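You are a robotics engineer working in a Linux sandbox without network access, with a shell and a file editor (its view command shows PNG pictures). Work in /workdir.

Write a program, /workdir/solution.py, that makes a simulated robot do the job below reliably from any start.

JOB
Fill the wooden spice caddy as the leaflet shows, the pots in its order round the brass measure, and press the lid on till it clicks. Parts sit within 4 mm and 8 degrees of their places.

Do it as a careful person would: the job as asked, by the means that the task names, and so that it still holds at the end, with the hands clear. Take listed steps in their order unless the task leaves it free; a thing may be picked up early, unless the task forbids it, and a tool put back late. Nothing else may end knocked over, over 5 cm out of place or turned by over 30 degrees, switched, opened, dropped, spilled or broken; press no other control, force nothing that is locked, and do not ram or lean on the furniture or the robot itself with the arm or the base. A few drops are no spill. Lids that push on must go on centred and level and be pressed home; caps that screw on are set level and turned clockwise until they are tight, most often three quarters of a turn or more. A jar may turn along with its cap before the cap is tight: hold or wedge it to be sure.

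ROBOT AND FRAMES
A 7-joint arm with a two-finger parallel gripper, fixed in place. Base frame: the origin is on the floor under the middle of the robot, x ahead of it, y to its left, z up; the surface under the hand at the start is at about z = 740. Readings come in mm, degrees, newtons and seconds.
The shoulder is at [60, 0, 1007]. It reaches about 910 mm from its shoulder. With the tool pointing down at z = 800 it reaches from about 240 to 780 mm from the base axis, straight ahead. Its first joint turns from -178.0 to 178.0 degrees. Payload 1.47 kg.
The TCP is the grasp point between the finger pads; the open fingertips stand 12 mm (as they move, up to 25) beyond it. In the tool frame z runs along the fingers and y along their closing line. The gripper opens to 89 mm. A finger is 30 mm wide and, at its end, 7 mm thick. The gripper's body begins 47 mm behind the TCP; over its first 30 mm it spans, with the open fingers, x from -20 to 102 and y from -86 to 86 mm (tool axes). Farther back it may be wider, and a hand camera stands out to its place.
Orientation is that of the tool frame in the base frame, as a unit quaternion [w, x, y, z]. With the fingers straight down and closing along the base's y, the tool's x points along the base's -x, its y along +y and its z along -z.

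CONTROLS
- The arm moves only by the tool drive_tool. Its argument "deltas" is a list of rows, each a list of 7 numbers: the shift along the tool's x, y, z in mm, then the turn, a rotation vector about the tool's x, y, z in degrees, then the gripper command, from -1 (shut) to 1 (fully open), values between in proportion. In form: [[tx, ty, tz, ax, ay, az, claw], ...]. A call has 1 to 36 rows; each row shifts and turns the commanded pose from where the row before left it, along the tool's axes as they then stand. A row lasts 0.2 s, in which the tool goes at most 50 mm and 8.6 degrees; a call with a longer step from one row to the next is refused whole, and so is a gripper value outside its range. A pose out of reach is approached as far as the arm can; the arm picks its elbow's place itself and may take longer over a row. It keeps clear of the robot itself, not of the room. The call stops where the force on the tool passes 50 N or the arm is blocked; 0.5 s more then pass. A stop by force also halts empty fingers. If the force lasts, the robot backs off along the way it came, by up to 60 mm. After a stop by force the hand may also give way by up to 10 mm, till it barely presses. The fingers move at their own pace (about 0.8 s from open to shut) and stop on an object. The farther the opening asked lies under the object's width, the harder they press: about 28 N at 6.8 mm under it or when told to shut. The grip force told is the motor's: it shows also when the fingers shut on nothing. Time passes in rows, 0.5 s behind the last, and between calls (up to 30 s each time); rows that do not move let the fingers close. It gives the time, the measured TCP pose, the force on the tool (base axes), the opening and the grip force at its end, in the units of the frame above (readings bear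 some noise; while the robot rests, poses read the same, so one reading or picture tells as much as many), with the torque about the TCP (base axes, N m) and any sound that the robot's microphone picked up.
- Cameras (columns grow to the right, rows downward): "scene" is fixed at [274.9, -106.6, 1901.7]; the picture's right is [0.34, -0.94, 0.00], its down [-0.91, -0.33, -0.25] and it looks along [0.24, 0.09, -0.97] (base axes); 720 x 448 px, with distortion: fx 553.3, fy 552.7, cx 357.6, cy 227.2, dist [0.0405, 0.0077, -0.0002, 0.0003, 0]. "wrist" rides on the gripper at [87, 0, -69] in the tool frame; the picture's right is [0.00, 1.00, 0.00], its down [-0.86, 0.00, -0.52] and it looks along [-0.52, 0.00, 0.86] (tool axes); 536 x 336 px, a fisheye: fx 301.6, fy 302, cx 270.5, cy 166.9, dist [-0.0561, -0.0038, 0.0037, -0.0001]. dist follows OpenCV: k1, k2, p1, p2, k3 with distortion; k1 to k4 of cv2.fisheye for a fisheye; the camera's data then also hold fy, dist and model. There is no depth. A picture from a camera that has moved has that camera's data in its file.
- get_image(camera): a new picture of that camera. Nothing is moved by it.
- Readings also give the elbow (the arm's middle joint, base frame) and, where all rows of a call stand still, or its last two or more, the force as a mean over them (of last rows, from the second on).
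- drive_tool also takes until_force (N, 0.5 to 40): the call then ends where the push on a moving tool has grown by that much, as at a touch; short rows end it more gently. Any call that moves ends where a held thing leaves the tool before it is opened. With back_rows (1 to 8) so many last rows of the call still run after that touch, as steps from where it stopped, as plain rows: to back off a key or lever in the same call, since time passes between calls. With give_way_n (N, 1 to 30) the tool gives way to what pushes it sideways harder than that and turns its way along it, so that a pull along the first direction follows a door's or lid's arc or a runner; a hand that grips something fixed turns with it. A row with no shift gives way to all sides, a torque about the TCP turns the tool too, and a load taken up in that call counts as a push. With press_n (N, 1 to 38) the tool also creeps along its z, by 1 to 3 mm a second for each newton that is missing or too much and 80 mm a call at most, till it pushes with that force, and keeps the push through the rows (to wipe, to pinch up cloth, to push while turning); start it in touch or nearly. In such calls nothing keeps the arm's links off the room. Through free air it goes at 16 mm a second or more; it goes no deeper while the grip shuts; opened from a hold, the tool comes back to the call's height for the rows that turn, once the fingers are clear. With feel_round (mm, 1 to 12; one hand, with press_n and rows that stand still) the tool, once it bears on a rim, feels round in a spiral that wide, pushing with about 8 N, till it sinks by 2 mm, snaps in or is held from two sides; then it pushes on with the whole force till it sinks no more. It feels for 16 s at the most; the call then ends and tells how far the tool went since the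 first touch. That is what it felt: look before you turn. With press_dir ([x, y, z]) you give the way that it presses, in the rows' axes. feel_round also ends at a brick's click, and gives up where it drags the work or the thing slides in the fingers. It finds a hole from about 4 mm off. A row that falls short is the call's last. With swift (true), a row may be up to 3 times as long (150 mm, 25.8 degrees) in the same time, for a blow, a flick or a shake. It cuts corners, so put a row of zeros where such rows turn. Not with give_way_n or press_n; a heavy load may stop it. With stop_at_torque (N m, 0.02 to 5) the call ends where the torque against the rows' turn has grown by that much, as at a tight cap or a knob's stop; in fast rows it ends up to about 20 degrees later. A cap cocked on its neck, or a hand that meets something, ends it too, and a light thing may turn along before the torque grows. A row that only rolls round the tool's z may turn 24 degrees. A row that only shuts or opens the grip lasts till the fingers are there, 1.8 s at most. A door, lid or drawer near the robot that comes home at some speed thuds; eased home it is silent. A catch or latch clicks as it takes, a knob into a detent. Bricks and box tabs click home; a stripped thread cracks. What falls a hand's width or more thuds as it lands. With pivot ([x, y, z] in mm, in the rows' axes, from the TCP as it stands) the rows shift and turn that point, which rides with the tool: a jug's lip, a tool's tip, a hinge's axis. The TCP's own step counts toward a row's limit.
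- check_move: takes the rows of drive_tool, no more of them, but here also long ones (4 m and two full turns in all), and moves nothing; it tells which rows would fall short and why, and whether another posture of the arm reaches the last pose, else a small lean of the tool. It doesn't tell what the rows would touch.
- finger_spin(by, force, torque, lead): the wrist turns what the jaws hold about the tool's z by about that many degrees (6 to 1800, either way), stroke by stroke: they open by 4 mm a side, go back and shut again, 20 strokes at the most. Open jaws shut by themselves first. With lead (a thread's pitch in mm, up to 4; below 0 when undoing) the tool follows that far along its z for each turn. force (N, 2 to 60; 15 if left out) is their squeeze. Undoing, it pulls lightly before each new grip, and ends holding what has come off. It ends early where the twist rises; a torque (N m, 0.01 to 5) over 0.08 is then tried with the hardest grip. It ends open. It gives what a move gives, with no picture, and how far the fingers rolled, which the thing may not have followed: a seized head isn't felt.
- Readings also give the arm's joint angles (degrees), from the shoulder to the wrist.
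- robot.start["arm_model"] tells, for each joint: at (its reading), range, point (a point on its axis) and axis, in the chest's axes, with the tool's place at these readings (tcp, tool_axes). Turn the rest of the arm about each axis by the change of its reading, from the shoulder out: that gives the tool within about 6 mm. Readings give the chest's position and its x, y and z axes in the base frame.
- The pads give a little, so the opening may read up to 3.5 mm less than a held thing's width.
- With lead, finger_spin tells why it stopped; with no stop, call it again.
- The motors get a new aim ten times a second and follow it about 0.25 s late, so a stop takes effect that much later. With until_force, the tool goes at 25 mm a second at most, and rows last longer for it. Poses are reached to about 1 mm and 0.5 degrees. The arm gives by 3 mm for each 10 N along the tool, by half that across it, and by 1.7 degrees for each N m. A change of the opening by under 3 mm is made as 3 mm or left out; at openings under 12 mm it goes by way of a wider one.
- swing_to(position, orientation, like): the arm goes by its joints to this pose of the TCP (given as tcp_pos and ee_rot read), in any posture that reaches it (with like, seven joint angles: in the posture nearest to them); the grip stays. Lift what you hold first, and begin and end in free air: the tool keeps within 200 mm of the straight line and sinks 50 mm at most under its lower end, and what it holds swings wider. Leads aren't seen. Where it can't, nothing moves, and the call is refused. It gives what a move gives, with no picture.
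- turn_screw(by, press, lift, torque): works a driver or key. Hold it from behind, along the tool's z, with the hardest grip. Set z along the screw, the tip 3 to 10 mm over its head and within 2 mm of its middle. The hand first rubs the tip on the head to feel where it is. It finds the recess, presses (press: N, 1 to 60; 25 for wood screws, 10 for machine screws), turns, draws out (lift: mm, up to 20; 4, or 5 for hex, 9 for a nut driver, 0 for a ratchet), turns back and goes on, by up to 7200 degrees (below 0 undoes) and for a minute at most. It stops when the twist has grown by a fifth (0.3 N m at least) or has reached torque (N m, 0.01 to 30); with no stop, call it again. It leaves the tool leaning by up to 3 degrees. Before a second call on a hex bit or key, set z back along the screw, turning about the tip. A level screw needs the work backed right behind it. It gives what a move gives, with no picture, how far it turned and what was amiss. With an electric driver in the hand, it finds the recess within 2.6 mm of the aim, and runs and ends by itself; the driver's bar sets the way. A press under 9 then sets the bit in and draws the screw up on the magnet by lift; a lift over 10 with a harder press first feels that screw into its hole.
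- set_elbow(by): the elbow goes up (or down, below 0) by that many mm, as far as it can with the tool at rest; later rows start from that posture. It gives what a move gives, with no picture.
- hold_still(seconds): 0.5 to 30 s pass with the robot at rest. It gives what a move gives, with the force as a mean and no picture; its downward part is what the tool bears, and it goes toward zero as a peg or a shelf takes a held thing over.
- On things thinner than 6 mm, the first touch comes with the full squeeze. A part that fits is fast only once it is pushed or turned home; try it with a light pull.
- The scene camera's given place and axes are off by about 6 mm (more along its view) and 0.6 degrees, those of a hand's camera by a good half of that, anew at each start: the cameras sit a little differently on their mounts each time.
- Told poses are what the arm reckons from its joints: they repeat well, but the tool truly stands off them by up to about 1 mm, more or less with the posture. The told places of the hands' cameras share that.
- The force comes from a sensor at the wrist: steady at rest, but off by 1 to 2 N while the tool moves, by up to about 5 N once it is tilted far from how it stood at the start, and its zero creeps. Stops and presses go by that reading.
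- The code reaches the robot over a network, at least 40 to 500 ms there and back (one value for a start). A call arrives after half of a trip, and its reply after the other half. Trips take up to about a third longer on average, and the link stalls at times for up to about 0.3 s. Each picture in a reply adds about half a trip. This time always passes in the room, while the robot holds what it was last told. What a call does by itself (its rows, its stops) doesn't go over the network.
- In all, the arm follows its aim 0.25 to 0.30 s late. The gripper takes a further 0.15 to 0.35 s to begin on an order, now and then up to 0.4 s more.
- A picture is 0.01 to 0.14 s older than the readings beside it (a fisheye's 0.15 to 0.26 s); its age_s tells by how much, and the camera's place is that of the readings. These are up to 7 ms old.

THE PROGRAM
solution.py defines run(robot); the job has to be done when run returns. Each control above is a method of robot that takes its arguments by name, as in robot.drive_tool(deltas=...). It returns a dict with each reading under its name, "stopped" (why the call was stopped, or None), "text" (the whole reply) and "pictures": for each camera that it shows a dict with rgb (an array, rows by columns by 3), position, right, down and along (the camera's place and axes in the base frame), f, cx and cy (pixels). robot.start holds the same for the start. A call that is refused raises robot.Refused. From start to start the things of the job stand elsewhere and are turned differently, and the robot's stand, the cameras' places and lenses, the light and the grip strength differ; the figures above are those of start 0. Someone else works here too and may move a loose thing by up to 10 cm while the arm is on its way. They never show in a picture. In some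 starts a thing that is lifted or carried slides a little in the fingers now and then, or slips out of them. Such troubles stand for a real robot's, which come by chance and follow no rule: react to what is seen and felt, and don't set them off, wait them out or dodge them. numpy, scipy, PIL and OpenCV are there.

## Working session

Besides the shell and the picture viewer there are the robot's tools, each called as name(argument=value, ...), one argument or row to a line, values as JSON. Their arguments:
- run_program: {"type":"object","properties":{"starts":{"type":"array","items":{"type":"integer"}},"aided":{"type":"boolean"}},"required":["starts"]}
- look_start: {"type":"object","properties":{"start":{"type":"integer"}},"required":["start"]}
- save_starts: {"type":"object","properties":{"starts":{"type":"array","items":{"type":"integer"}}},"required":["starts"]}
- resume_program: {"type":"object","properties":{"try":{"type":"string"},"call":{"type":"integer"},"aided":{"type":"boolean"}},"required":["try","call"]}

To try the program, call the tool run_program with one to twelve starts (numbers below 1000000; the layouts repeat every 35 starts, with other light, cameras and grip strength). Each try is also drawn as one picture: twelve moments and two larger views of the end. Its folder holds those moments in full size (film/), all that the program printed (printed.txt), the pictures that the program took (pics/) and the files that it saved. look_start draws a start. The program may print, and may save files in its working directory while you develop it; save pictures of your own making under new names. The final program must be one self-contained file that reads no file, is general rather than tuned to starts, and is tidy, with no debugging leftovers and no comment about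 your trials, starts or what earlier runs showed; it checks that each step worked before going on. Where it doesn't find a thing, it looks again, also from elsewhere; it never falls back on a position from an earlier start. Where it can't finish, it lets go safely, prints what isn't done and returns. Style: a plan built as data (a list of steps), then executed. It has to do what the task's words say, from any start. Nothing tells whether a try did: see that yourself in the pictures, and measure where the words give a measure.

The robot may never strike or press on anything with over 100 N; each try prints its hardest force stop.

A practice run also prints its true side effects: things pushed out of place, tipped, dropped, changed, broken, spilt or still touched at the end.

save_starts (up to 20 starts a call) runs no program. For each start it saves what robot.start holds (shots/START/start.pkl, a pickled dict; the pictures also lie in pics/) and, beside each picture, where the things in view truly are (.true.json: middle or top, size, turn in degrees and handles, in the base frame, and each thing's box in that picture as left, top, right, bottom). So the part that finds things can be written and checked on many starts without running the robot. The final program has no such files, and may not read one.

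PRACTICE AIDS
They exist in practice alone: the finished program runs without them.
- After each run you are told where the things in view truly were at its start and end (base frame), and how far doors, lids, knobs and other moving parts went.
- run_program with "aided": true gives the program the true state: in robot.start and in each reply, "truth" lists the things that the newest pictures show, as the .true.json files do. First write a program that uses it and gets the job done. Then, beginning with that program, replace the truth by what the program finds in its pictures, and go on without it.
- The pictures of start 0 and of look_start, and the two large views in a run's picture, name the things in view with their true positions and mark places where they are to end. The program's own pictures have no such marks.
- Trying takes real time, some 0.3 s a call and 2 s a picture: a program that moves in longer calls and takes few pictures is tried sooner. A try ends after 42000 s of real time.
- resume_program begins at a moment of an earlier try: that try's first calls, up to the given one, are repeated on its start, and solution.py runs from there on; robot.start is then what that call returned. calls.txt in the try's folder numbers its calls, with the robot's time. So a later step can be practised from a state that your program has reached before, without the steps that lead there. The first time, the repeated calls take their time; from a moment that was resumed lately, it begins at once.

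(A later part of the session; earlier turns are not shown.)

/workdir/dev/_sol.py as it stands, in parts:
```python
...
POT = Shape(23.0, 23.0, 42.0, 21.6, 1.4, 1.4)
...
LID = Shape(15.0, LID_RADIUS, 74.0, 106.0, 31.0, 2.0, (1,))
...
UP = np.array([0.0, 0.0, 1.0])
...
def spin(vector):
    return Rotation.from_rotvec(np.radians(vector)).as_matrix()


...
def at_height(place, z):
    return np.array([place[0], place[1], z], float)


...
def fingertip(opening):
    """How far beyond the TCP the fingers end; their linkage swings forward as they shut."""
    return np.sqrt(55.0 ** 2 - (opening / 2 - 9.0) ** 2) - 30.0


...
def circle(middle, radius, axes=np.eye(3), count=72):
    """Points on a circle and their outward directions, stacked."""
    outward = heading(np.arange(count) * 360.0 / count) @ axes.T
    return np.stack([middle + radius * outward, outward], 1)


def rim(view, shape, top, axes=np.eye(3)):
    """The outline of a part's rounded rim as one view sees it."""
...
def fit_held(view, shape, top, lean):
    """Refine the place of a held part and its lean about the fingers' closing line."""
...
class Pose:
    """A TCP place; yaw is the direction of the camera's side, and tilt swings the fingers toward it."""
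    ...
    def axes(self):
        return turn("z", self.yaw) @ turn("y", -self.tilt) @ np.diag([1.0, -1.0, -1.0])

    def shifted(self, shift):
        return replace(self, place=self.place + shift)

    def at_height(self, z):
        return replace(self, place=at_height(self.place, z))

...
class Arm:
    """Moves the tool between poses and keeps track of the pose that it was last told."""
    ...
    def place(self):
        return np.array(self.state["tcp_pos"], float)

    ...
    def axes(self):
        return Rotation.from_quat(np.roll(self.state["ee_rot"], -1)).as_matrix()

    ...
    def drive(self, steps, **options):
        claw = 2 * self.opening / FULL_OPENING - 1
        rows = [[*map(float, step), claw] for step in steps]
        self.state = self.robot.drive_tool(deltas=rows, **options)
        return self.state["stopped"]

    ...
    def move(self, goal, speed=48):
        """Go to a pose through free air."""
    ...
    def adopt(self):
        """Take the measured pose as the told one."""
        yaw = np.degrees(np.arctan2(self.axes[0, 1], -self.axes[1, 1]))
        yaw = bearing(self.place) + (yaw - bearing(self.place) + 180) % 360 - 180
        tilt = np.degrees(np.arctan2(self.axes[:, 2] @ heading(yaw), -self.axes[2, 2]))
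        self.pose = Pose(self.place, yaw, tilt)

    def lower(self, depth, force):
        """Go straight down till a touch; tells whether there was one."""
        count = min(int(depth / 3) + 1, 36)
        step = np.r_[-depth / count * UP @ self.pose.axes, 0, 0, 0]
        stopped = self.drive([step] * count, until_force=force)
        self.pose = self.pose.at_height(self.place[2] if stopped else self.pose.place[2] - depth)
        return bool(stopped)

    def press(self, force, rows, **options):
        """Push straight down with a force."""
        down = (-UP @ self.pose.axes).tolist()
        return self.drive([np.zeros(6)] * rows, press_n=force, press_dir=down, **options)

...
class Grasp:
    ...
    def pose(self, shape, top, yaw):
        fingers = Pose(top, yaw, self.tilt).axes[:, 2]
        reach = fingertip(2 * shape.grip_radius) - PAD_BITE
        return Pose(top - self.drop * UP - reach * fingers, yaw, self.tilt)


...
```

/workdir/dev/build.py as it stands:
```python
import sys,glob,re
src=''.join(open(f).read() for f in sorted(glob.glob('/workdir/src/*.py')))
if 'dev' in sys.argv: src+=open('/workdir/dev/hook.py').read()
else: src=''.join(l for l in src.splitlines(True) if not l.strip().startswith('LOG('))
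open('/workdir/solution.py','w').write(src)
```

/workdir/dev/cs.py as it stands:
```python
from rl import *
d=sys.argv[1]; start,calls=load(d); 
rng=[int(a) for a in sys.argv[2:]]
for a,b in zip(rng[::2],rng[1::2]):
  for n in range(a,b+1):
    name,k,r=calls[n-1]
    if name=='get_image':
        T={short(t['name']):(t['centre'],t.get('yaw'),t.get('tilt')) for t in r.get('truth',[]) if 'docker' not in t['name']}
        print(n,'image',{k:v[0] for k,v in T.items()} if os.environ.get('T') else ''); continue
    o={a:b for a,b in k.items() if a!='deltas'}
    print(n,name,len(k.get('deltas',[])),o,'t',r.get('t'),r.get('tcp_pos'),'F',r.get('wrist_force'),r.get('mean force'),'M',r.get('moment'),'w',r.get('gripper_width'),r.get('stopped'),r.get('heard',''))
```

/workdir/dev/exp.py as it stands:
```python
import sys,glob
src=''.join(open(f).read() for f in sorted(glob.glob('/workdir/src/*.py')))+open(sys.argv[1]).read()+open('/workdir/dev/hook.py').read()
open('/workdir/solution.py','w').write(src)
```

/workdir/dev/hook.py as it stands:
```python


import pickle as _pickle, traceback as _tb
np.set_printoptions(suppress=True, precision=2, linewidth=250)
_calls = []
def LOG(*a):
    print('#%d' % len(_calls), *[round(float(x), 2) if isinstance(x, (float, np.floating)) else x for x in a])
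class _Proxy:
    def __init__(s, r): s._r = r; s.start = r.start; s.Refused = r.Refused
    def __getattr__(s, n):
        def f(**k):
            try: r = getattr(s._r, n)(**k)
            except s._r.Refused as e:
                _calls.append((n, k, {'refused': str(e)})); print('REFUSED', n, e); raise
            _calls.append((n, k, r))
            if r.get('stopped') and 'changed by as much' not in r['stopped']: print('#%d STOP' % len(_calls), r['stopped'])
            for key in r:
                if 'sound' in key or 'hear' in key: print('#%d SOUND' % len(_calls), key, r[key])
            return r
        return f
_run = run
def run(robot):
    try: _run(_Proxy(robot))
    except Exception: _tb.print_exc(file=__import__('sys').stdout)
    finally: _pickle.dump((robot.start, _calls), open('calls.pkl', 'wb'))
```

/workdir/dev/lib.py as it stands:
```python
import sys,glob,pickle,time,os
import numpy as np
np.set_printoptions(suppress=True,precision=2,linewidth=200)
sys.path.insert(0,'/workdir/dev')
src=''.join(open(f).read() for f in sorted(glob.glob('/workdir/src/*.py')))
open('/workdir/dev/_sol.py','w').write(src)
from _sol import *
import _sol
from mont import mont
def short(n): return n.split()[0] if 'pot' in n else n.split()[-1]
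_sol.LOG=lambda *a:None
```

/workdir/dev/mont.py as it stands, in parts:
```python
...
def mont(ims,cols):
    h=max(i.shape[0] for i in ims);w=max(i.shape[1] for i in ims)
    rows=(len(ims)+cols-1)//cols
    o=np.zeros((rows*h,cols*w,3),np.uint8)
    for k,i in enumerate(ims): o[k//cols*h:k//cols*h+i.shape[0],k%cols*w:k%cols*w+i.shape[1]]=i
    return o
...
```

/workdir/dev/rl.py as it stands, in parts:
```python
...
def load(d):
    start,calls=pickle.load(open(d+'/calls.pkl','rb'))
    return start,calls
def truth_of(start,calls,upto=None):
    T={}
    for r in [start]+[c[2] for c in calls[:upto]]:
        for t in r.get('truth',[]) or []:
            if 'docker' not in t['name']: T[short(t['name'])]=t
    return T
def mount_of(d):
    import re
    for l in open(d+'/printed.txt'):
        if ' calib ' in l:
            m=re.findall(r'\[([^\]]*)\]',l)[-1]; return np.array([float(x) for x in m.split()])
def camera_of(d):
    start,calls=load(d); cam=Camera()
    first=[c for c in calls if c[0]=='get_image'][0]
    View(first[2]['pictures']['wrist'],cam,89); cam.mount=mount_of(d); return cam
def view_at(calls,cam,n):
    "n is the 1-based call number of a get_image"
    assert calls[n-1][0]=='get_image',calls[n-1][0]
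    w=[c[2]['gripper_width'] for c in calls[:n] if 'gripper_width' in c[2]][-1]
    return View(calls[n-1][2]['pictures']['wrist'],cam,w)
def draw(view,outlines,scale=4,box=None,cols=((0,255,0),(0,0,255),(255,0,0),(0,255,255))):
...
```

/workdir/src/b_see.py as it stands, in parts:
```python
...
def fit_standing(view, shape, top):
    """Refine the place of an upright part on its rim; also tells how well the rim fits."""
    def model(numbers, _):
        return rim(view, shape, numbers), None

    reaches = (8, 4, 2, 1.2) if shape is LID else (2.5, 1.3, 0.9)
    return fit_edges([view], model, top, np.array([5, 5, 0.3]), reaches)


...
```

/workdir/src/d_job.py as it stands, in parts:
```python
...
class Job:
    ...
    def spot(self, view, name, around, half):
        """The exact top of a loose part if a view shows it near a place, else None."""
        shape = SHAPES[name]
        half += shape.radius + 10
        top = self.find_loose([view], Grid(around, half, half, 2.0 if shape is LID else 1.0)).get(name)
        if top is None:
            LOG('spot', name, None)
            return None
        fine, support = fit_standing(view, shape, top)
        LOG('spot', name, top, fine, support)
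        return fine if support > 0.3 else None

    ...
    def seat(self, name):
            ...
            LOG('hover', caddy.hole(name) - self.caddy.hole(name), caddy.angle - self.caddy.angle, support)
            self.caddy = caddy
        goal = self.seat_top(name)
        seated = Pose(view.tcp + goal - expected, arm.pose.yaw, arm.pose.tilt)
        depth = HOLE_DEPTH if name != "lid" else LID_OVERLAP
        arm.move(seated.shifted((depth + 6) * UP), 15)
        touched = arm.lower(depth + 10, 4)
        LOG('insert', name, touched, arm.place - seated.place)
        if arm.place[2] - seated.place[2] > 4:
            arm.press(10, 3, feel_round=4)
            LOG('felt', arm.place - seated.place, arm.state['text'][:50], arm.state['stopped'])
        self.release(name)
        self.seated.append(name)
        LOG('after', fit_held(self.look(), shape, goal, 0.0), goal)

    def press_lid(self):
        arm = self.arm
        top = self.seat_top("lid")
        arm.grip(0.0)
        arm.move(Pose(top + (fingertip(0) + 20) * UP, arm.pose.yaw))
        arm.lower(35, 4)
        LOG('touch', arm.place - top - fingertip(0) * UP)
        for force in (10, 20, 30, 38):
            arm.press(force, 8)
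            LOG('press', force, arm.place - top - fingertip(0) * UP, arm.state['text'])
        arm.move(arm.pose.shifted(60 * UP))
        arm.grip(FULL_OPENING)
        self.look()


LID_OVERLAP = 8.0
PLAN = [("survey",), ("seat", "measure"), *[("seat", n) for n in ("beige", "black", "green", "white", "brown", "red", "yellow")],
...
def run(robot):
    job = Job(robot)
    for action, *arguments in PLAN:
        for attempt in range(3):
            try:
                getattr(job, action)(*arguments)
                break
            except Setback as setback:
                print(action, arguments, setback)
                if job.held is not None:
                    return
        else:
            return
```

resume_program(
  try="009_start0",
  call=101,
  aided=true,
)

```text
start 0: the program ran to its end; ended at 296 s after 90 calls; force stops 0; side effects: mb cumin is still touched; picture: runs/010_start0/film.png
truly, at the start (base frame, mm): round wooden spice caddy middle [646.0, -7.0, 757.0], turned -86.0 degrees; yellow turmeric pot middle [786.0, 342.0, 761.0], turned 13.0 degrees; red chilli pot middle [347.0, 250.0, 761.0], turned -86.0 degrees; white salt pot middle [724.0, 170.0, 761.0], turned -53.0 degrees; green fennel pot middle [692.0, 329.0, 761.0], turned -34.0 degrees; black mustard pot middle [587.0, 157.0, 761.0], turned 62.0 degrees; beige coriander pot middle [455.0, 273.0, 761.0], turned 22.0 degrees; brown cumin pot middle [594.0, 326.0, 761.0], turned -131.0 degrees; brass measure middle [459.0, -11.0, 760.0], turned -170.0 degrees; wooden window lid middle [588.0, -334.0, 777.0], turned -59.0 degrees
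truly, at the end (base frame, mm): round wooden spice caddy middle [646.0, -7.0, 757.0], turned -86.0 degrees; yellow turmeric pot middle [786.0, 342.0, 761.0], turned 13.0 degrees; red chilli pot middle [347.0, 250.0, 761.0], turned -86.0 degrees; white salt pot middle [668.0, -76.0, 781.0], turned -85.0 degrees; green fennel pot middle [713.0, -32.0, 781.0], turned -115.0 degrees; black mustard pot middle [710.0, 29.0, 781.0], turned 48.0 degrees; beige coriander pot middle [657.0, 65.0, 781.0], turned -6.0 degrees; brown cumin pot middle [598.0, 50.0, 821.0], turned -157.0 degrees; brass measure middle [646.0, -7.0, 780.0], turned -169.0 degrees; wooden window lid middle [588.0, -334.0, 777.0], turned -59.0 degrees; spice caddy leaflet middle [877.0, -5.0, 873.0], turned -91.0 degrees; white studded wheel middle [635.0, 480.0, 747.0], turned 141.0 degrees; blue guide ring middle [545.0, 480.0, 745.0], turned -134.0 degrees
   0.1 -20.4] [-0.79, 0.43, 0.81] [-0.03, 0.05, -0.02] ([646.0, -7.0, 757.0], -86.0, [598.0, 45.0, 781.0], 0)
(-1.5, 0) at [-2.1  0.1  0.1] touch [ -0.7   0.3 -20.4] press [ -0.6   0.3 -20.4] [-1.86, 0.1, 6.37] [0.04, -0.03, 0.01] ([646.0, -7.0, 757.0], -86.0, [598.0, 45.0, 781.0], 0)
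(1.5, 0) at [ 1.3 -0.1 -0.8] touch [ 1.3 -0.1 -8.6] press [ 1.2 -0.1 -8.5] [-4.61, -0.33, 6.67] [-0.04, 0.06, 0.0] ([646.0, -7.0, 757.0], -86.0, [599.0, 45.0, 793.0], 0)
(0, 1.5) at [-0.1  1.5 -0.1] touch [ 0.3  1.5 -9.6] press [  0.3   1.7 -20.5] [-0.47, 0.1, 0.79] [-0.07, 0.06, 0.02] ([646.0, -7.0, 757.0], -86.0, [598.0, 47.0, 781.0], 0)
(0, -1.5) at [-0.7 -1.5 -0.3] touch [-0.2 -0.9 -8.6] press [ -1.2  -0.3 -15. ] [-1.0, 2.59, 4.07] [0.07, 0.06, 0.0] ([646.0, -7.0, 757.0], -86.0, [597.0, 45.0, 787.0], 0)
(-2.5, 0) at [-2.8 -0.4  0.3] touch [ -2.    0.2 -20.6] press [ -1.9   0.2 -20.6] [-0.91, 0.68, 6.46] [0.1, 0.06, 0.0] ([646.0, -7.0, 757.0], -86.0, [596.0, 45.0, 781.0], 0)
(2.5, 0) at [ 2.7 -0.1 -0.4] touch [ 2.1  0.1 -7.9] press [ 2.3  0.2 -7.8] [-5.58, -0.63, 7.06] [-0.02, 0.18, -0.01] ([646.0, -7.0, 757.0], -86.0, [600.0, 45.0, 794.0], 0)
(0, 2.5) at [-0.1  2.3  0.2] touch [ 0.   1.9 -9.8] press [  0.    1.7 -20.5] [-0.51, 0.01, 0.97] [0.01, 0.01, 0.01] ([646.0, -7.0, 757.0], -86.0, [598.0, 47.0, 781.0], 0)
(0, -2.5) at [-0.3 -3.  -0.5] touch [ 0.3 -1.6 -8.3] press [ 0.4 -0.1 -9.7] [-2.01, 2.62, 5.22] [0.05, 0.08, -0.01] ([646.0, -7.0, 757.0], -86.0, [598.0, 45.0, 792.0], 0)
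(-3.5, 0) at [-3.9 -0.1  0.1] touch [-2.5  0.  -9.6] press [ -2.9   0.1 -19.5] [2.8, 0.55, 0.52] [0.03, -0.1, 0.01] ([646.0, -7.0, 757.0], -86.0, [596.0, 46.0, 782.0], 1)
(3.5, 0) at [4.1 0.2 0.2] touch [ 4.2  0.1 -6.8] press [ 4.9  0.1 -6.8] [-2.02, 0.41, 6.74] [0.02, 0.04, 0.0] ([646.0, -7.0, 757.0], -86.0, [603.0, 45.0, 795.0], 1)
(0, 3.5) at [-1.2  3.7 -0.6] touch [-0.4  3.7 -8.3] press [ 0.3  2.3 -9.2] [-3.37, -1.56, 6.62] [0.04, 0.09, 0.02] ([646.0, -7.0, 757.0], -86.0, [598.0, 47.0, 792.0], 1)
(0, -3.5) at [-0.5 -4.  -1. ] touch [ 0.2 -4.  -6.9] press [ 1.2 -3.8 -6.8] [-2.06, 0.22, 6.3] [-0.16, 0.16, -0.06] ([646.0, -7.0, 757.0], -86.0, [599.0, 41.0, 795.0], 1)
(5, 0) at [ 5.  -0.7 -0.6] touch [ 5.2 -0.7 -6.9] press [ 5.3 -0.7 -6.9] [-2.82, -1.02, 6.38] [0.07, 0.12, 0.03] ([646.0, -7.0, 757.0], -86.0, [603.0, 44.0, 795.0], 0)
(0, 5) at [-0.3  4.2 -0.6] touch [ 0.2  3.9 -8.1] press [ 0.6  3.1 -8.6] [-2.53, -2.43, 6.4] [-0.01, 0.11, 0.0] ([646.0, -7.0, 757.0], -86.0, [599.0, 48.0, 793.0], 1)
```

```bash
cd /workdir; cat > dev/e1.py <<'EOF'

def run(robot):
    arm=Arm(robot); arm.opening=0.0; arm.adopt(); base=Pose(np.r_[597.3,45.65,arm.place[2]],arm.pose.yaw,0.0)
    def tr():
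        T={t['name'].split()[0]:t for t in robot.get_image(camera='wrist')['truth']}
        return T['round']['centre'][:2],T['round']['yaw'],T['brown']['centre'],T['brown']['tilt']
    out=open('out.txt','w')
    for mode in 'AB':
      for off in ((-2,0),(2,0),(0,2),(0,-2),(-3,0),(3,0),(0,3),(0,-3),(4.5,0),(0,4.5)):
        arm.move(base.shifted(np.r_[off,12])); arm.move(base.shifted(np.r_[off,0]))
        p0=arm.place; t0=arm.state['t']
        if mode=='A':
            arm.drive([[0,0,2,0,0,0]]*12,until_force=10,give_way_n=1.5); p1=arm.place
        else:
            arm.lower(24,4); p1=arm.place
            arm.press(8,8,give_way_n=1.0)
        p2=arm.place; f=arm.state['wrist_force']; m=arm.state['moment']
        print(mode,off,'at',p0-base.place,'touch',p1-base.place,'press',p2-base.place,f,Rotation.from_matrix(arm.axes@base.axes.T).as_rotvec(degrees=True),round(arm.state['t']-t0,1),tr(),(arm.state['stopped'] or '')[:60],file=out,flush=True)
        arm.drive([[0,0,-8,0,0,0]]*4+[np.zeros(6)]); arm.adopt()
EOF
python3 dev/exp.py dev/e1.py
```

```text
(no output)
```

resume_program(
  try="009_start0",
  call=101,
  aided=true,
)

```text
start 0: the program ran to its end; ended at 335 s after 110 calls; force stops 0; side effects: mb cumin is still touched; picture: runs/011_start0/film.png
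truly, at the start (base frame, mm): round wooden spice caddy middle [646.0, -7.0, 757.0], turned -86.0 degrees; yellow turmeric pot middle [786.0, 342.0, 761.0], turned 13.0 degrees; red chilli pot middle [347.0, 250.0, 761.0], turned -86.0 degrees; white salt pot middle [724.0, 170.0, 761.0], turned -53.0 degrees; green fennel pot middle [692.0, 329.0, 761.0], turned -34.0 degrees; black mustard pot middle [587.0, 157.0, 761.0], turned 62.0 degrees; beige coriander pot middle [455.0, 273.0, 761.0], turned 22.0 degrees; brown cumin pot middle [594.0, 326.0, 761.0], turned -131.0 degrees; brass measure middle [459.0, -11.0, 760.0], turned -170.0 degrees; wooden window lid middle [588.0, -334.0, 777.0], turned -59.0 degrees
truly, at the end (base frame, mm): round wooden spice caddy middle [646.0, -7.0, 757.0], turned -86.0 degrees; yellow turmeric pot middle [786.0, 342.0, 761.0], turned 13.0 degrees; red chilli pot middle [347.0, 250.0, 761.0], turned -86.0 degrees; white salt pot middle [668.0, -76.0, 781.0], turned -85.0 degrees; green fennel pot middle [713.0, -32.0, 781.0], turned -115.0 degrees; black mustard pot middle [709.0, 29.0, 781.0], turned 48.0 degrees; beige coriander pot middle [657.0, 65.0, 781.0], turned -6.0 degrees; brown cumin pot middle [596.0, 51.0, 822.0], turned -157.0 degrees; brass measure middle [646.0, -7.0, 780.0], turned -169.0 degrees; wooden window lid middle [588.0, -334.0, 777.0], turned -59.0 degrees; spice caddy leaflet middle [877.0, -5.0, 873.0], turned -91.0 degrees; white studded wheel middle [635.0, 480.0, 747.0], turned 141.0 degrees; blue guide ring middle [545.0, 480.0, 745.0], turned -134.0 degrees
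```

```bash
cd /workdir; cat runs/011_start0/out.txt
```

```text
A (-2, 0) at [-2.   -0.65  0.4 ] touch [ -0.9   -0.25 -20.5 ] press [ -0.9   -0.25 -20.5 ] [-2.2, 0.2, 7.3] [ 0.01 -0.23 -0.23] 3.1 ([646.0, -7.0], -86.0, [596.0, 46.0, 781.0], 0) 
A (2, 0) at [ 1.6  -0.25 -0.7 ] touch [ 2.1  -0.15 -8.3 ] press [ 2.1  -0.15 -8.3 ] [-0.4, -0.2, 0.1] [ 0.01 -0.23 -0.23] 2.1 ([646.0, -7.0], -86.0, [599.0, 46.0, 793.0], 0) stopped in row 8: the force on the tool changed by as much a
A (0, 2) at [-0.3   1.65  0.3 ] touch [  0.5    1.25 -20.4 ] press [  0.5    1.25 -20.4 ] [-1.8, 0.1, 5.2] [ 0.01 -0.23 -0.34] 3.1 ([646.0, -7.0], -86.0, [598.0, 47.0, 781.0], 0) 
A (0, -2) at [-0.7  -2.15 -0.8 ] touch [ -0.1   -0.95 -20.4 ] press [ -0.1   -0.95 -20.4 ] [-1.0, 1.6, 6.8] [ 0.01 -0.11  0.23] 3.1 ([646.0, -7.0], -86.0, [597.0, 45.0, 781.0], 0) 
A (-3, 0) at [-3.1   0.15 -0.2 ] touch [ -0.7    0.35 -20.3 ] press [ -0.7    0.35 -20.3 ] [-2.4, 0.5, 8.0] [ 0.01 -0.23 -0.23] 3.0 ([646.0, -7.0], -86.0, [596.0, 46.0, 781.0], 0) 
A (3, 0) at [3.7  0.05 0.2 ] touch [ 3.4  -0.05 -7.  ] press [ 3.4  -0.05 -7.  ] [-0.4, -0.2, 0.4] [ 0.12 -0.22  0.23] 2.0 ([646.0, -7.0], -86.0, [601.0, 46.0, 794.0], 0) stopped in row 7: the force on the tool changed by as much a
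A (0, 3) at [-0.4   2.35 -0.3 ] touch [  0.4    1.55 -20.5 ] press [  0.4    1.55 -20.5 ] [-0.2, -1.2, 1.3] [ 0.01 -0.23  0.23] 3.5 ([646.0, -7.0], -86.0, [597.0, 47.0, 781.0], 0) stopped in row 12: the force on the tool changed by as much 
A (0, -3) at [-0.6  -3.45  0.  ] touch [  0.7   -0.95 -20.2 ] press [  0.7   -0.95 -20.2 ] [-2.4, 1.3, 5.8] [ 0.01 -0.11 -0.11] 3.1 ([646.0, -7.0], -86.0, [597.0, 45.0, 781.0], 0) 
A (4.5, 0) at [ 4.8  -0.75  0.  ] touch [ 3.9  -0.95 -6.8 ] press [ 3.9  -0.95 -6.8 ] [-0.2, -0.2, 0.2] [-0.01  0.23 -0.11] 2.1 ([646.0, -7.0], -86.0, [601.0, 45.0, 795.0], 0) stopped in row 8: the force on the tool changed by as much a
A (0, 4.5) at [ 0.5   4.35 -0.4 ] touch [ 1.1   1.45 -9.3 ] press [ 1.1   1.45 -9.3 ] [-0.4, -0.4, 0.2] [-0.11 -0.01 -0.23] 2.2 ([646.0, -7.0], -86.0, [598.0, 47.0, 792.0], 0) stopped in row 8: the force on the tool changed by as much a
B (-2, 0) at [-1.9  -0.15  0.  ] touch [ -1.3   -0.45 -20.6 ] press [ -1.2   -0.45 -20.6 ] [-2.5, 0.2, 8.9] [ 0.01 -0.23 -0.11] 4.9 ([646.0, -7.0], -86.0, [596.0, 45.0, 781.0], 0) 
B (2, 0) at [1.9  0.05 0.4 ] touch [ 2.    0.05 -8.7 ] press [ -0.5   -0.45 -20.4 ] [-0.3, -0.1, 2.8] [0.   0.   0.34] 4.0 ([646.0, -7.0], -86.0, [596.0, 45.0, 781.0], 0) 
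B (0, 2) at [-0.1   1.75 -0.6 ] touch [  0.2    1.75 -10.  ] press [  0.5    1.45 -20.5 ] [0.2, -0.2, 6.2] [ 0.01 -0.23 -0.11] 4.1 ([646.0, -7.0], -86.0, [597.0, 47.0, 781.0], 0) 
B (0, -2) at [ 0.2  -2.35 -0.6 ] touch [ 0.9  -2.15 -8.6 ] press [  0.6   -1.05 -20.6 ] [-1.7, 0.2, 7.3] [ 0.01 -0.23 -0.11] 4.1 ([646.0, -7.0], -86.0, [598.0, 45.0, 781.0], 0) 
B (-3, 0) at [-3.3  -0.45  0.6 ] touch [-2.5  -0.65 -8.6 ] press [ -0.8    0.45 -20.6 ] [-3.4, 0.1, 9.8] [-0.01  0.23  0.11] 4.1 ([646.0, -7.0], -86.0, [596.0, 46.0, 781.0], 0) 
B (3, 0) at [ 2.2  -0.75 -0.4 ] touch [ 2.7  -0.55 -8.1 ] press [  0.1   -0.15 -17.4 ] [0.4, 0.1, -0.2] [ 0.24 -0.33  0.23] 3.9 ([646.0, -7.0], -86.0, [597.0, 46.0, 784.0], 1) 
B (0, 3) at [-0.1   2.55 -0.4 ] touch [ 0.4   2.05 -8.9 ] press [ -0.2    1.35 -20.6 ] [-1.6, -0.3, 6.2] [-0.01  0.11  0.23] 4.1 ([646.0, -7.0], -86.0, [597.0, 47.0, 781.0], 0) 
B (0, -3) at [ 0.3  -2.55  0.4 ] touch [ 1.   -1.55 -9.2 ] press [ -0.1   -0.95 -20.7 ] [-2.6, 0.4, 7.5] [ 0.    0.   -0.23] 4.2 ([646.0, -7.0], -86.0, [597.0, 45.0, 781.0], 0) 
B (4.5, 0) at [ 4.7   0.15 -0.2 ] touch [ 4.8   0.15 -6.8 ] press [ 4.    0.45 -7.2 ] [-0.8, -0.3, 7.2] [ 0.03 -0.57  0.11] 3.9 ([646.0, -7.0], -86.0, [601.0, 46.0, 795.0], 1) 
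B (0, 4.5) at [-0.6   4.45  0.2 ] touch [ 0.7   4.75 -6.8 ] press [ 0.9   4.45 -7.  ] [0.1, -0.7, 7.1] [ 0.34  0.02 -0.23] 4.0 ([646.0, -7.0], -86.0, [598.0, 50.0, 795.0], 1) 
```

```bash
cd /workdir
cat > dev/e2.py <<'EOF'

def run(robot):
    arm=Arm(robot); arm.opening=0.0; arm.adopt(); base=Pose(arm.place,arm.pose.yaw,0.0)
    def tr():
        T={t['name'].split()[0]:t for t in robot.get_image(camera='wrist')['truth']}
        return T['round']['centre'][:2],T['round']['yaw'],T['wooden']['centre'],T['wooden']['tilt']
    out=open('out.txt','w')
    print(base,tr(),file=out)
    for off in ((0,0),(-2,0),(2,0),(0,2),(0,-2),(-4,0),(4,0),(0,4),(0,-4),(6,0),(0,6),(-6,0)):
        arm.move(base.shifted(np.r_[off,12])); arm.move(base.shifted(np.r_[off,0]))
        p0=arm.place; t0=arm.state['t']
        arm.drive([[0,0,1,0,0,0]]*20,until_force=2); arm.pose=arm.pose.at_height(arm.place[2]); p1=arm.place; a=tr()
        arm.press(3,8,give_way_n=1.0)
        p2=arm.place; f=arm.state['wrist_force']; m=arm.state['moment']
        print(off,'at',p0-base.place,'touch',p1-base.place,a[2:],'press',p2-base.place,f,Rotation.from_matrix(arm.axes@base.axes.T).as_rotvec(degrees=True),tr(),arm.state.get('heard'),file=out,flush=True)
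        arm.drive([[0,0,-5,0,0,0]]*4+[np.zeros(6)]); arm.adopt()
EOF
python3 dev/exp.py dev/e2.py
```

```text
(no output)
```

resume_program(
  try="009_start0",
  call=168,
  aided=true,
)

```text
start 0: the program ran to its end; ended at 432 s after 86 calls; force stops 0; side effects: mb lid is still touched; picture: runs/012_start0/film.png
truly, at the start (base frame, mm): round wooden spice caddy middle [646.0, -7.0, 757.0], turned -86.0 degrees; yellow turmeric pot middle [786.0, 342.0, 761.0], turned 13.0 degrees; red chilli pot middle [347.0, 250.0, 761.0], turned -86.0 degrees; white salt pot middle [724.0, 170.0, 761.0], turned -53.0 degrees; green fennel pot middle [692.0, 329.0, 761.0], turned -34.0 degrees; black mustard pot middle [587.0, 157.0, 761.0], turned 62.0 degrees; beige coriander pot middle [455.0, 273.0, 761.0], turned 22.0 degrees; brown cumin pot middle [594.0, 326.0, 761.0], turned -131.0 degrees; brass measure middle [459.0, -11.0, 760.0], turned -170.0 degrees; wooden window lid middle [588.0, -334.0, 777.0], turned -59.0 degrees
truly, at the end (base frame, mm): round wooden spice caddy middle [643.0, -8.0, 757.0], turned -88.0 degrees; red chilli pot middle [599.0, -66.0, 781.0], turned -131.0 degrees; white salt pot middle [663.0, -76.0, 781.0], turned -86.0 degrees; green fennel pot middle [709.0, -35.0, 781.0], turned -116.0 degrees; black mustard pot middle [708.0, 27.0, 781.0], turned 46.0 degrees; beige coriander pot middle [656.0, 63.0, 781.0], turned -8.0 degrees; brown cumin pot middle [597.0, 46.0, 781.0], turned -159.0 degrees; brass measure middle [643.0, -7.0, 780.0], turned -171.0 degrees; wooden window lid middle [639.0, -7.0, 826.0], turned -27.0 degrees; spice caddy leaflet middle [877.0, -5.0, 873.0], turned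 -91.0 degrees
```

```bash
cd /workdir; cat $(ls -d runs/* | tail -1)/out.txt; ls runs | tail -3
```

```text
Pose(place=array([653.2,  -6.8, 859.8]), yaw=np.float64(-0.6876556829240599), tilt=0.0) ([643.0, -8.0], -88.0, [644.0, -6.0, 816.0], 0)
(0, 0) at [-0.3 -0.1  0.3] touch [ -0.5  -0.4 -10.8] ([643.0, -7.0, 805.0], 1) press [ -1.4  -0.7 -11.7] [0.5, 0.1, 0.2] [-0.   -0.11  0.  ] ([643.0, -8.0], -88.0, [643.0, -7.0, 804.0], 0) None
(-2, 0) at [-2.1  0.  -0.1] touch [-1.5 -0.8 -9.8] ([643.0, -7.0, 806.0], 0) press [ -1.3  -0.9 -11.6] [0.8, -0.3, 0.5] [0.12 0.34 0.  ] ([643.0, -8.0], -88.0, [643.0, -7.0, 804.0], 0) None
(2, 0) at [ 2.   0.2 -0.1] touch [  1.   -0.6 -10.2] ([644.0, -7.0, 806.0], 2) press [ -0.7  -0.9 -11.3] [-1.1, -1.0, 0.4] [ 0.23 -0.35 -0.11] ([643.0, -8.0], -88.0, [644.0, -7.0, 805.0], 0) None
(0, 2) at [0.3 1.9 0.2] touch [ 0.3  1.5 -5.3] ([644.0, -5.0, 811.0], 0) press [ 0.2  2.  -9.6] [0.5, 0.0, -1.5] [-1.14  0.35  0.  ] ([643.0, -8.0], -88.0, [644.0, -6.0, 807.0], 2) None
(0, -2) at [-0.2 -1.2  0.3] touch [  0.2  -1.1 -10.2] ([644.0, -8.0, 806.0], 1) press [ -0.8  -1.6 -11.8] [-1.1, 0.5, 0.6] [ 0.23 -0.46  0.  ] ([643.0, -8.0], -88.0, [644.0, -8.0, 804.0], 0) None
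(-4, 0) at [-3.3  0.1  0.2] touch [-3.2 -0.1 -7.4] ([641.0, -7.0, 809.0], 1) press [-3.7  0.4 -9.6] [0.6, -0.6, -0.3] [-0.23 -0.23  0.34] ([643.0, -8.0], -88.0, [641.0, -6.0, 806.0], 1) None
(4, 0) at [ 3.9 -0.6  0. ] touch [ 4.5 -0.9 -6.1] ([648.0, -7.0, 810.0], 1) press [ 4.  -0.9 -9.4] [-0.4, 0.4, 2.1] [-0.23  0.35 -0.23] ([643.0, -8.0], -88.0, [647.0, -7.0, 807.0], 2) None
(0, 4) at [0.5 3.6 0.7] touch [ 0.6  3.5 -5.8] ([644.0, -3.0, 811.0], 1) press [-0.3  3.4 -8.2] [0.4, -0.5, -1.7] [-0.8  -0.11  0.  ] ([643.0, -8.0], -88.0, [644.0, -4.0, 808.0], 1) None
(0, -4) at [ 0.  -4.4  0.5] touch [ 0.  -4.2 -3.5] ([644.0, -11.0, 813.0], 1) press [-0.3 -4.7 -4.5] [0.4, -0.4, -1.5] [-0.   -0.23  0.11] ([643.0, -8.0], -88.0, [644.0, -11.0, 812.0], 0) None
(6, 0) at [ 5.5  0.  -1.3] touch [ 6.   0.  -7.4] ([649.0, -7.0, 809.0], 2) press [ 5.5 -0.3 -9. ] [0.1, -0.3, 0.4] [0.   0.11 0.11] ([643.0, -8.0], -88.0, [649.0, -7.0, 807.0], 2) None
(0, 6) at [0.  6.2 0.2] touch [ 0.1  6.2 -5.8] ([644.0, 0.0, 811.0], 0) press [ 0.3  6.7 -6. ] [-0.1, 0.0, 0.5] [-0.11  0.23  0.  ] ([643.0, -8.0], -88.0, [644.0, 0.0, 810.0], 1) None
(-6, 0) at [-5.8  0.   0.7] touch [-6.  -0.1 -9.2] ([639.0, -7.0, 807.0], 2) press [-5.8 -0.1 -9.3] [0.6, -0.3, 1.0] [-0.23  0.35  0.  ] ([643.0, -8.0], -88.0, [639.0, -7.0, 807.0], 2) None
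010_start0
011_start0
012_start0
```

```bash
cd /workdir
cat > dev/t12.py <<'EOF'
from rl import *
d='runs/009_start0'; start,calls=load(d); cam=camera_of(d)
ims=[]
for n in (158,164,167,173):
    v=view_at(calls,cam,n); T=truth_of(start,calls,n); c=np.array(T['lid']['centre']); top=c+37*UP
    print(n,top,v.tcp)
    ims.append(draw(v,[circle(top-29*UP,108.5,count=90),circle(top-29*UP,98,count=90),circle(top-74*UP,108.5,count=90),circle(top-5*UP,15,count=30)],1.8))
cv2.imwrite('viz/a.png',mont(ims,2))
EOF
python3 dev/t12.py
```

```text
158 [ 588. -334.  814.] [ 589.43 -332.73  890.16]
164 [ 588. -335.  814.] [ 596.21 -340.02  820.96]
167 [635.  -6. 888.] [644.89  -6.52 894.6 ]
173 [643.  -7. 841.] [653.7   -6.39 919.33]
```

View /workdir/viz/a.png

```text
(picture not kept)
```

```bash
cd /workdir; cat > dev/t12.py <<'EOF'
from rl import *
d='runs/009_start0'; start,calls=load(d); cam=camera_of(d)
ims=[]
for name,ns in (('beige',(33,37,40)),('black',(48,52,55)),('white',(78,82,85)),('red',(110,114,117))):
  for n in ns:
    v=view_at(calls,cam,n); T=truth_of(start,calls,n); c=np.array(T[name]['centre']); top=c+21*UP
    f,l,s=fit_held(v,POT,top,0.0)
    o=rim(v,POT,f,spin(l*v.tool_axes[:,1]))[::2]
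    ims.append(draw(v,[o],4 if n!=ns[0] else 6,280)[40:-40])
cv2.imwrite('viz/a.png',mont(ims,3))
EOF
python3 dev/t12.py
```

```text
(no output)
```

View /workdir/viz/a.png

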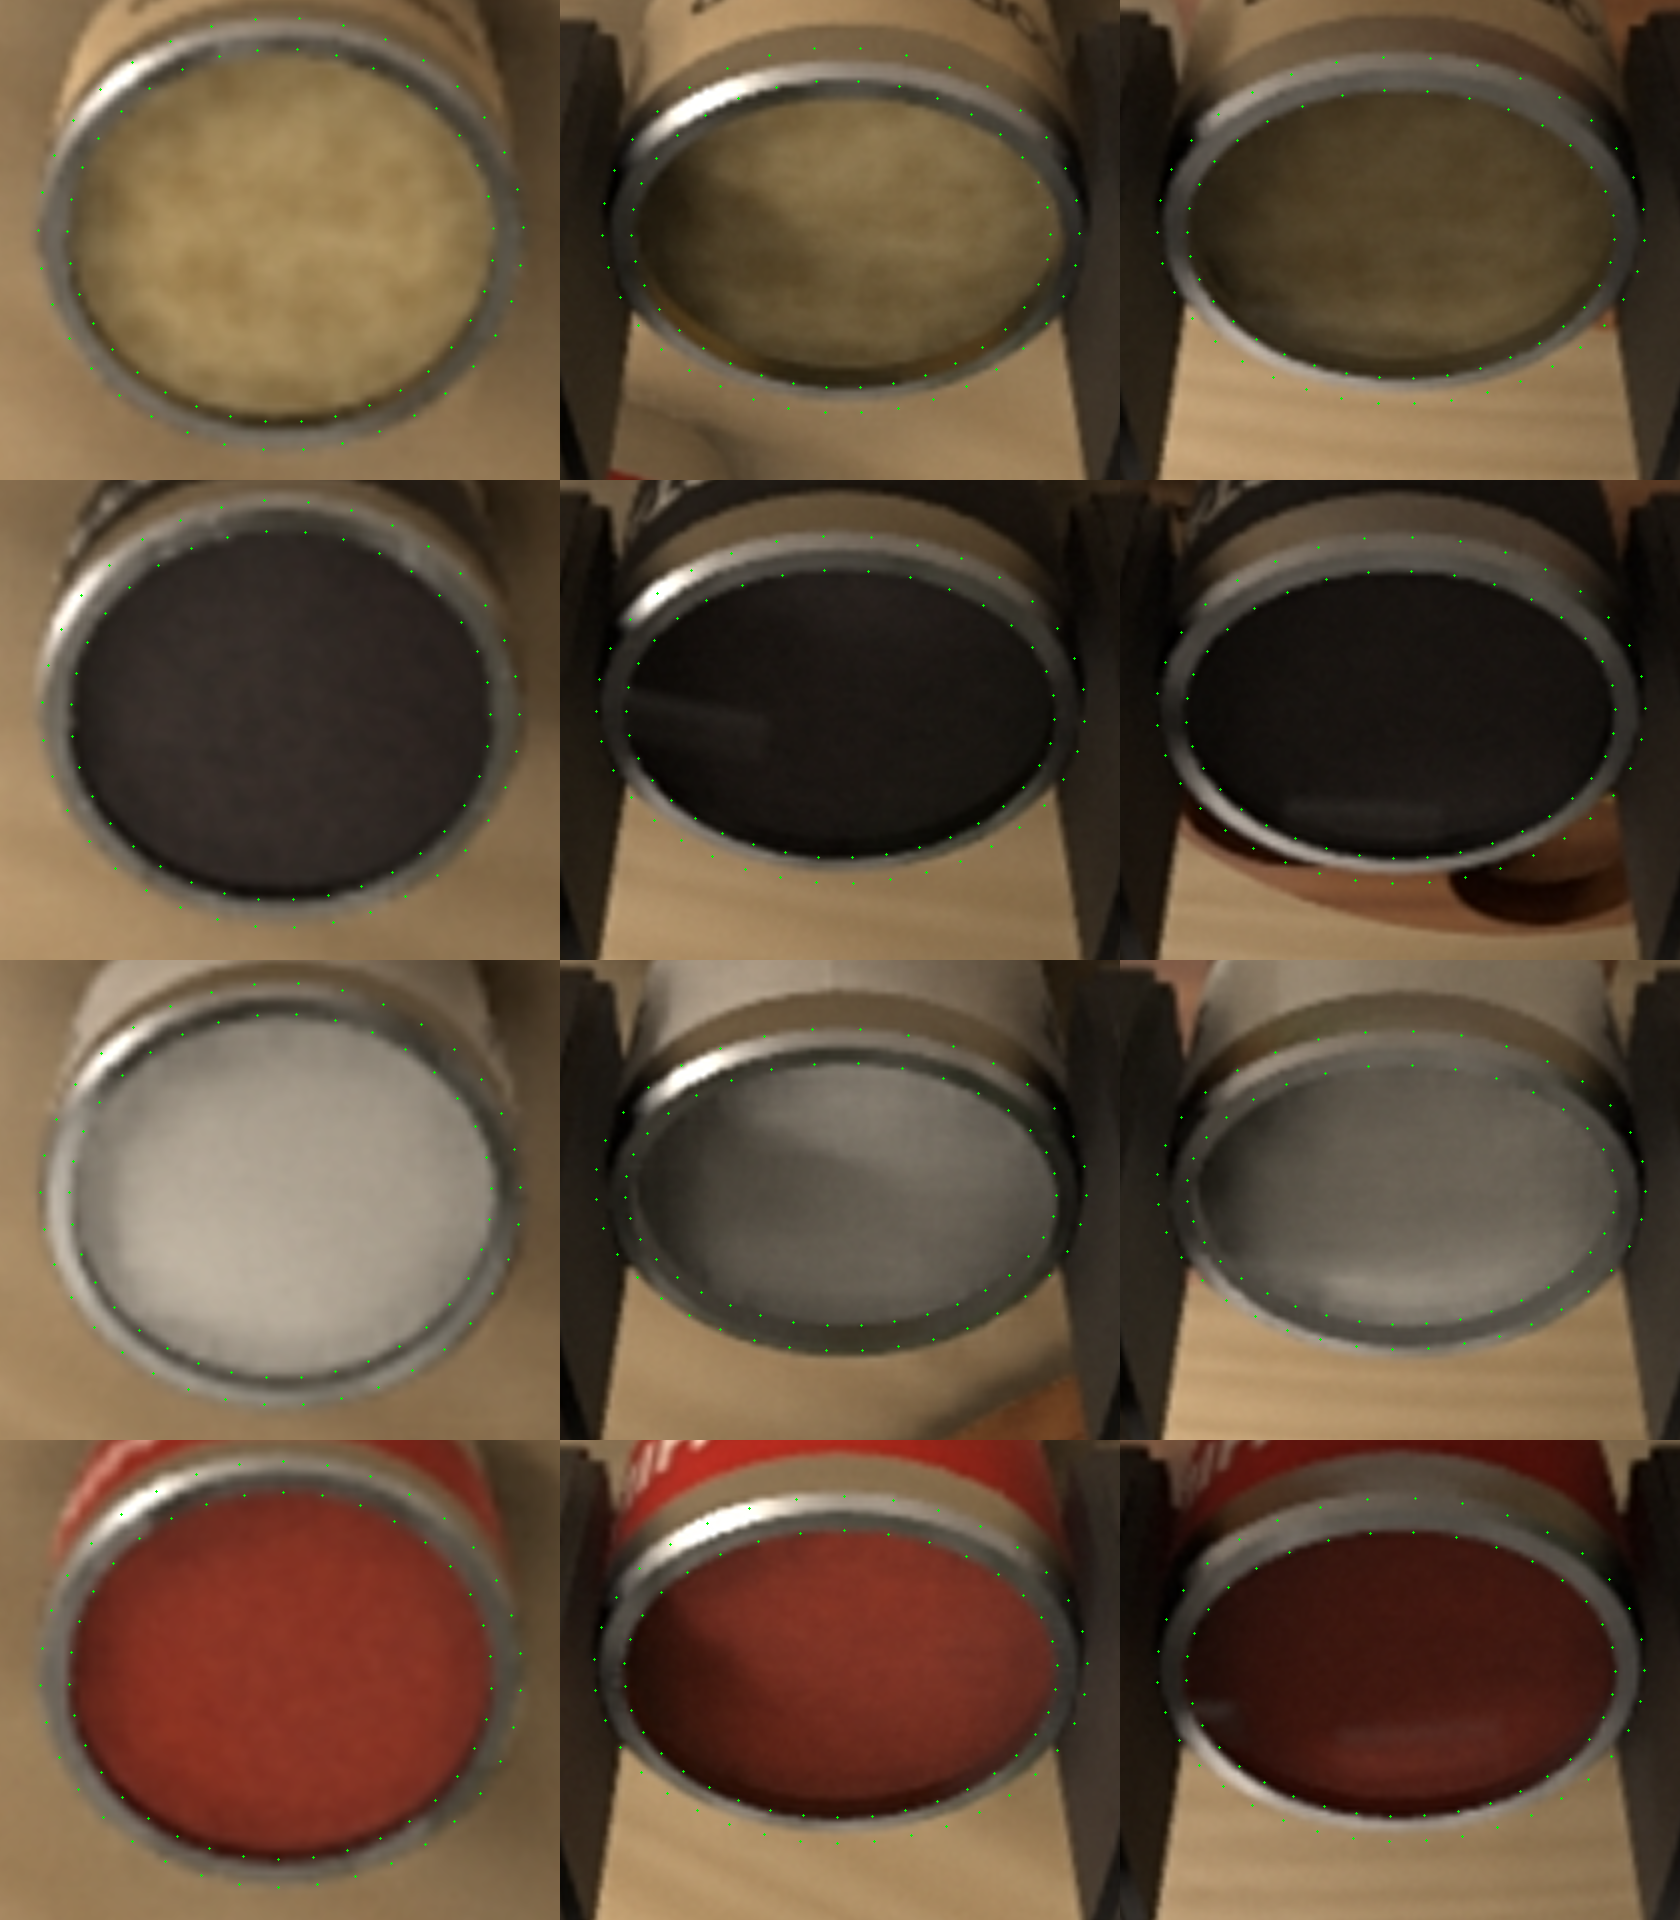

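```bash
cd /workdir; python3 - <<'EOF'
p='src/b_see.py'; s=open(p).read()
s=s.replace("reaches = (8, 4, 2, 1.2) if shape is LID","reaches = (4, 2, 1.2) if shape is LID")
open(p,'w').write(s)
p='src/d_job.py'; s=open(p).read()
s=s.replace("""        if arm.place[2] - seated.place[2] > 4:
            arm.press(10, 3, feel_round=4)
""","""        for _ in range(2):
            if arm.place[2] - seated.place[2] > 2.5:
                arm.press(8, 8, give_way_n=1.0)
                LOG('eased', arm.place - seated.place)
        if arm.place[2] - seated.place[2] > 5:
            arm.press(10, 3, feel_round=4)
""")
s=s.replace("LID_OVERLAP = 8.0","LID_OVERLAP = 7.0")
s=s.replace("""            arm.press(force, 8)
            LOG('press', force, arm.place - top - fingertip(0) * UP, arm.state['text'])
""","""            arm.press(force, 8, give_way_n=3.0)
            LOG('press', force, arm.place - top - fingertip(0) * UP, arm.state['wrist_force'], arm.state['stopped'], arm.state['ee_rot'])
""")
s=s.replace("support > 0.3 else None","support > 0.25 else None")
open(p,'w').write(s)
EOF
cat > dev/hook.py <<'EOF'


import pickle as _pickle, traceback as _tb
np.set_printoptions(suppress=True, precision=2, linewidth=400, legacy='1.25')
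_calls = []; _log = []
def _fmt(x):
    if isinstance(x, (float, np.floating)): return '%.2f' % x
    if isinstance(x, (tuple, list)): return '(' + ' '.join(map(_fmt, x)) + ')'
    if isinstance(x, dict): return '{' + ' '.join(k + ':' + _fmt(v) for k, v in x.items()) + '}'
    if hasattr(x, '__dataclass_fields__'): return _fmt([getattr(x, k) for k in x.__dataclass_fields__])
    return str(x)
def LOG(*a):
    _log.append('#%d ' % len(_calls) + ' '.join(map(_fmt, a)))
class _Proxy:
    def __init__(s, r): s._r = r; s.start = r.start; s.Refused = r.Refused
    def __getattr__(s, n):
        def f(**k):
            try: r = getattr(s._r, n)(**k)
            except s._r.Refused as e:
                _calls.append((n, k, {'refused': str(e)})); LOG('REFUSED', n, e); raise
            _calls.append((n, k, r))
            if r.get('stopped') and 'changed by as much' not in r['stopped']: LOG('STOP', r['stopped'])
            if r.get('heard'): LOG('HEARD', r['heard'])
            return r
        return f
_run = run
def run(robot):
    try: _run(_Proxy(robot))
    except Exception: _tb.print_exc(file=__import__('sys').stdout); LOG('CRASH', _tb.format_exc())
    finally:
        _pickle.dump((robot.start, _calls), open('calls.pkl', 'wb')); open('log.txt', 'w').write('\n'.join(_log) + '\n')
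EOF
sed -i "s#for l in open(d+'/printed.txt'):#for l in open(d+('/log.txt' if os.path.exists(d+'/log.txt') else '/printed.txt')):#" dev/rl.py
sed -i "s/                print(action, arguments, setback)/                print(action, arguments, setback)\n                LOG('SETBACK', action, arguments, setback)/" src/d_job.py
python3 dev/build.py dev; df -h /workdir | tail -1; du -sh runs/009_start0
```

```text
/dev/vda        252G  1.8G   80G   3% /
43M	runs/009_start0
```

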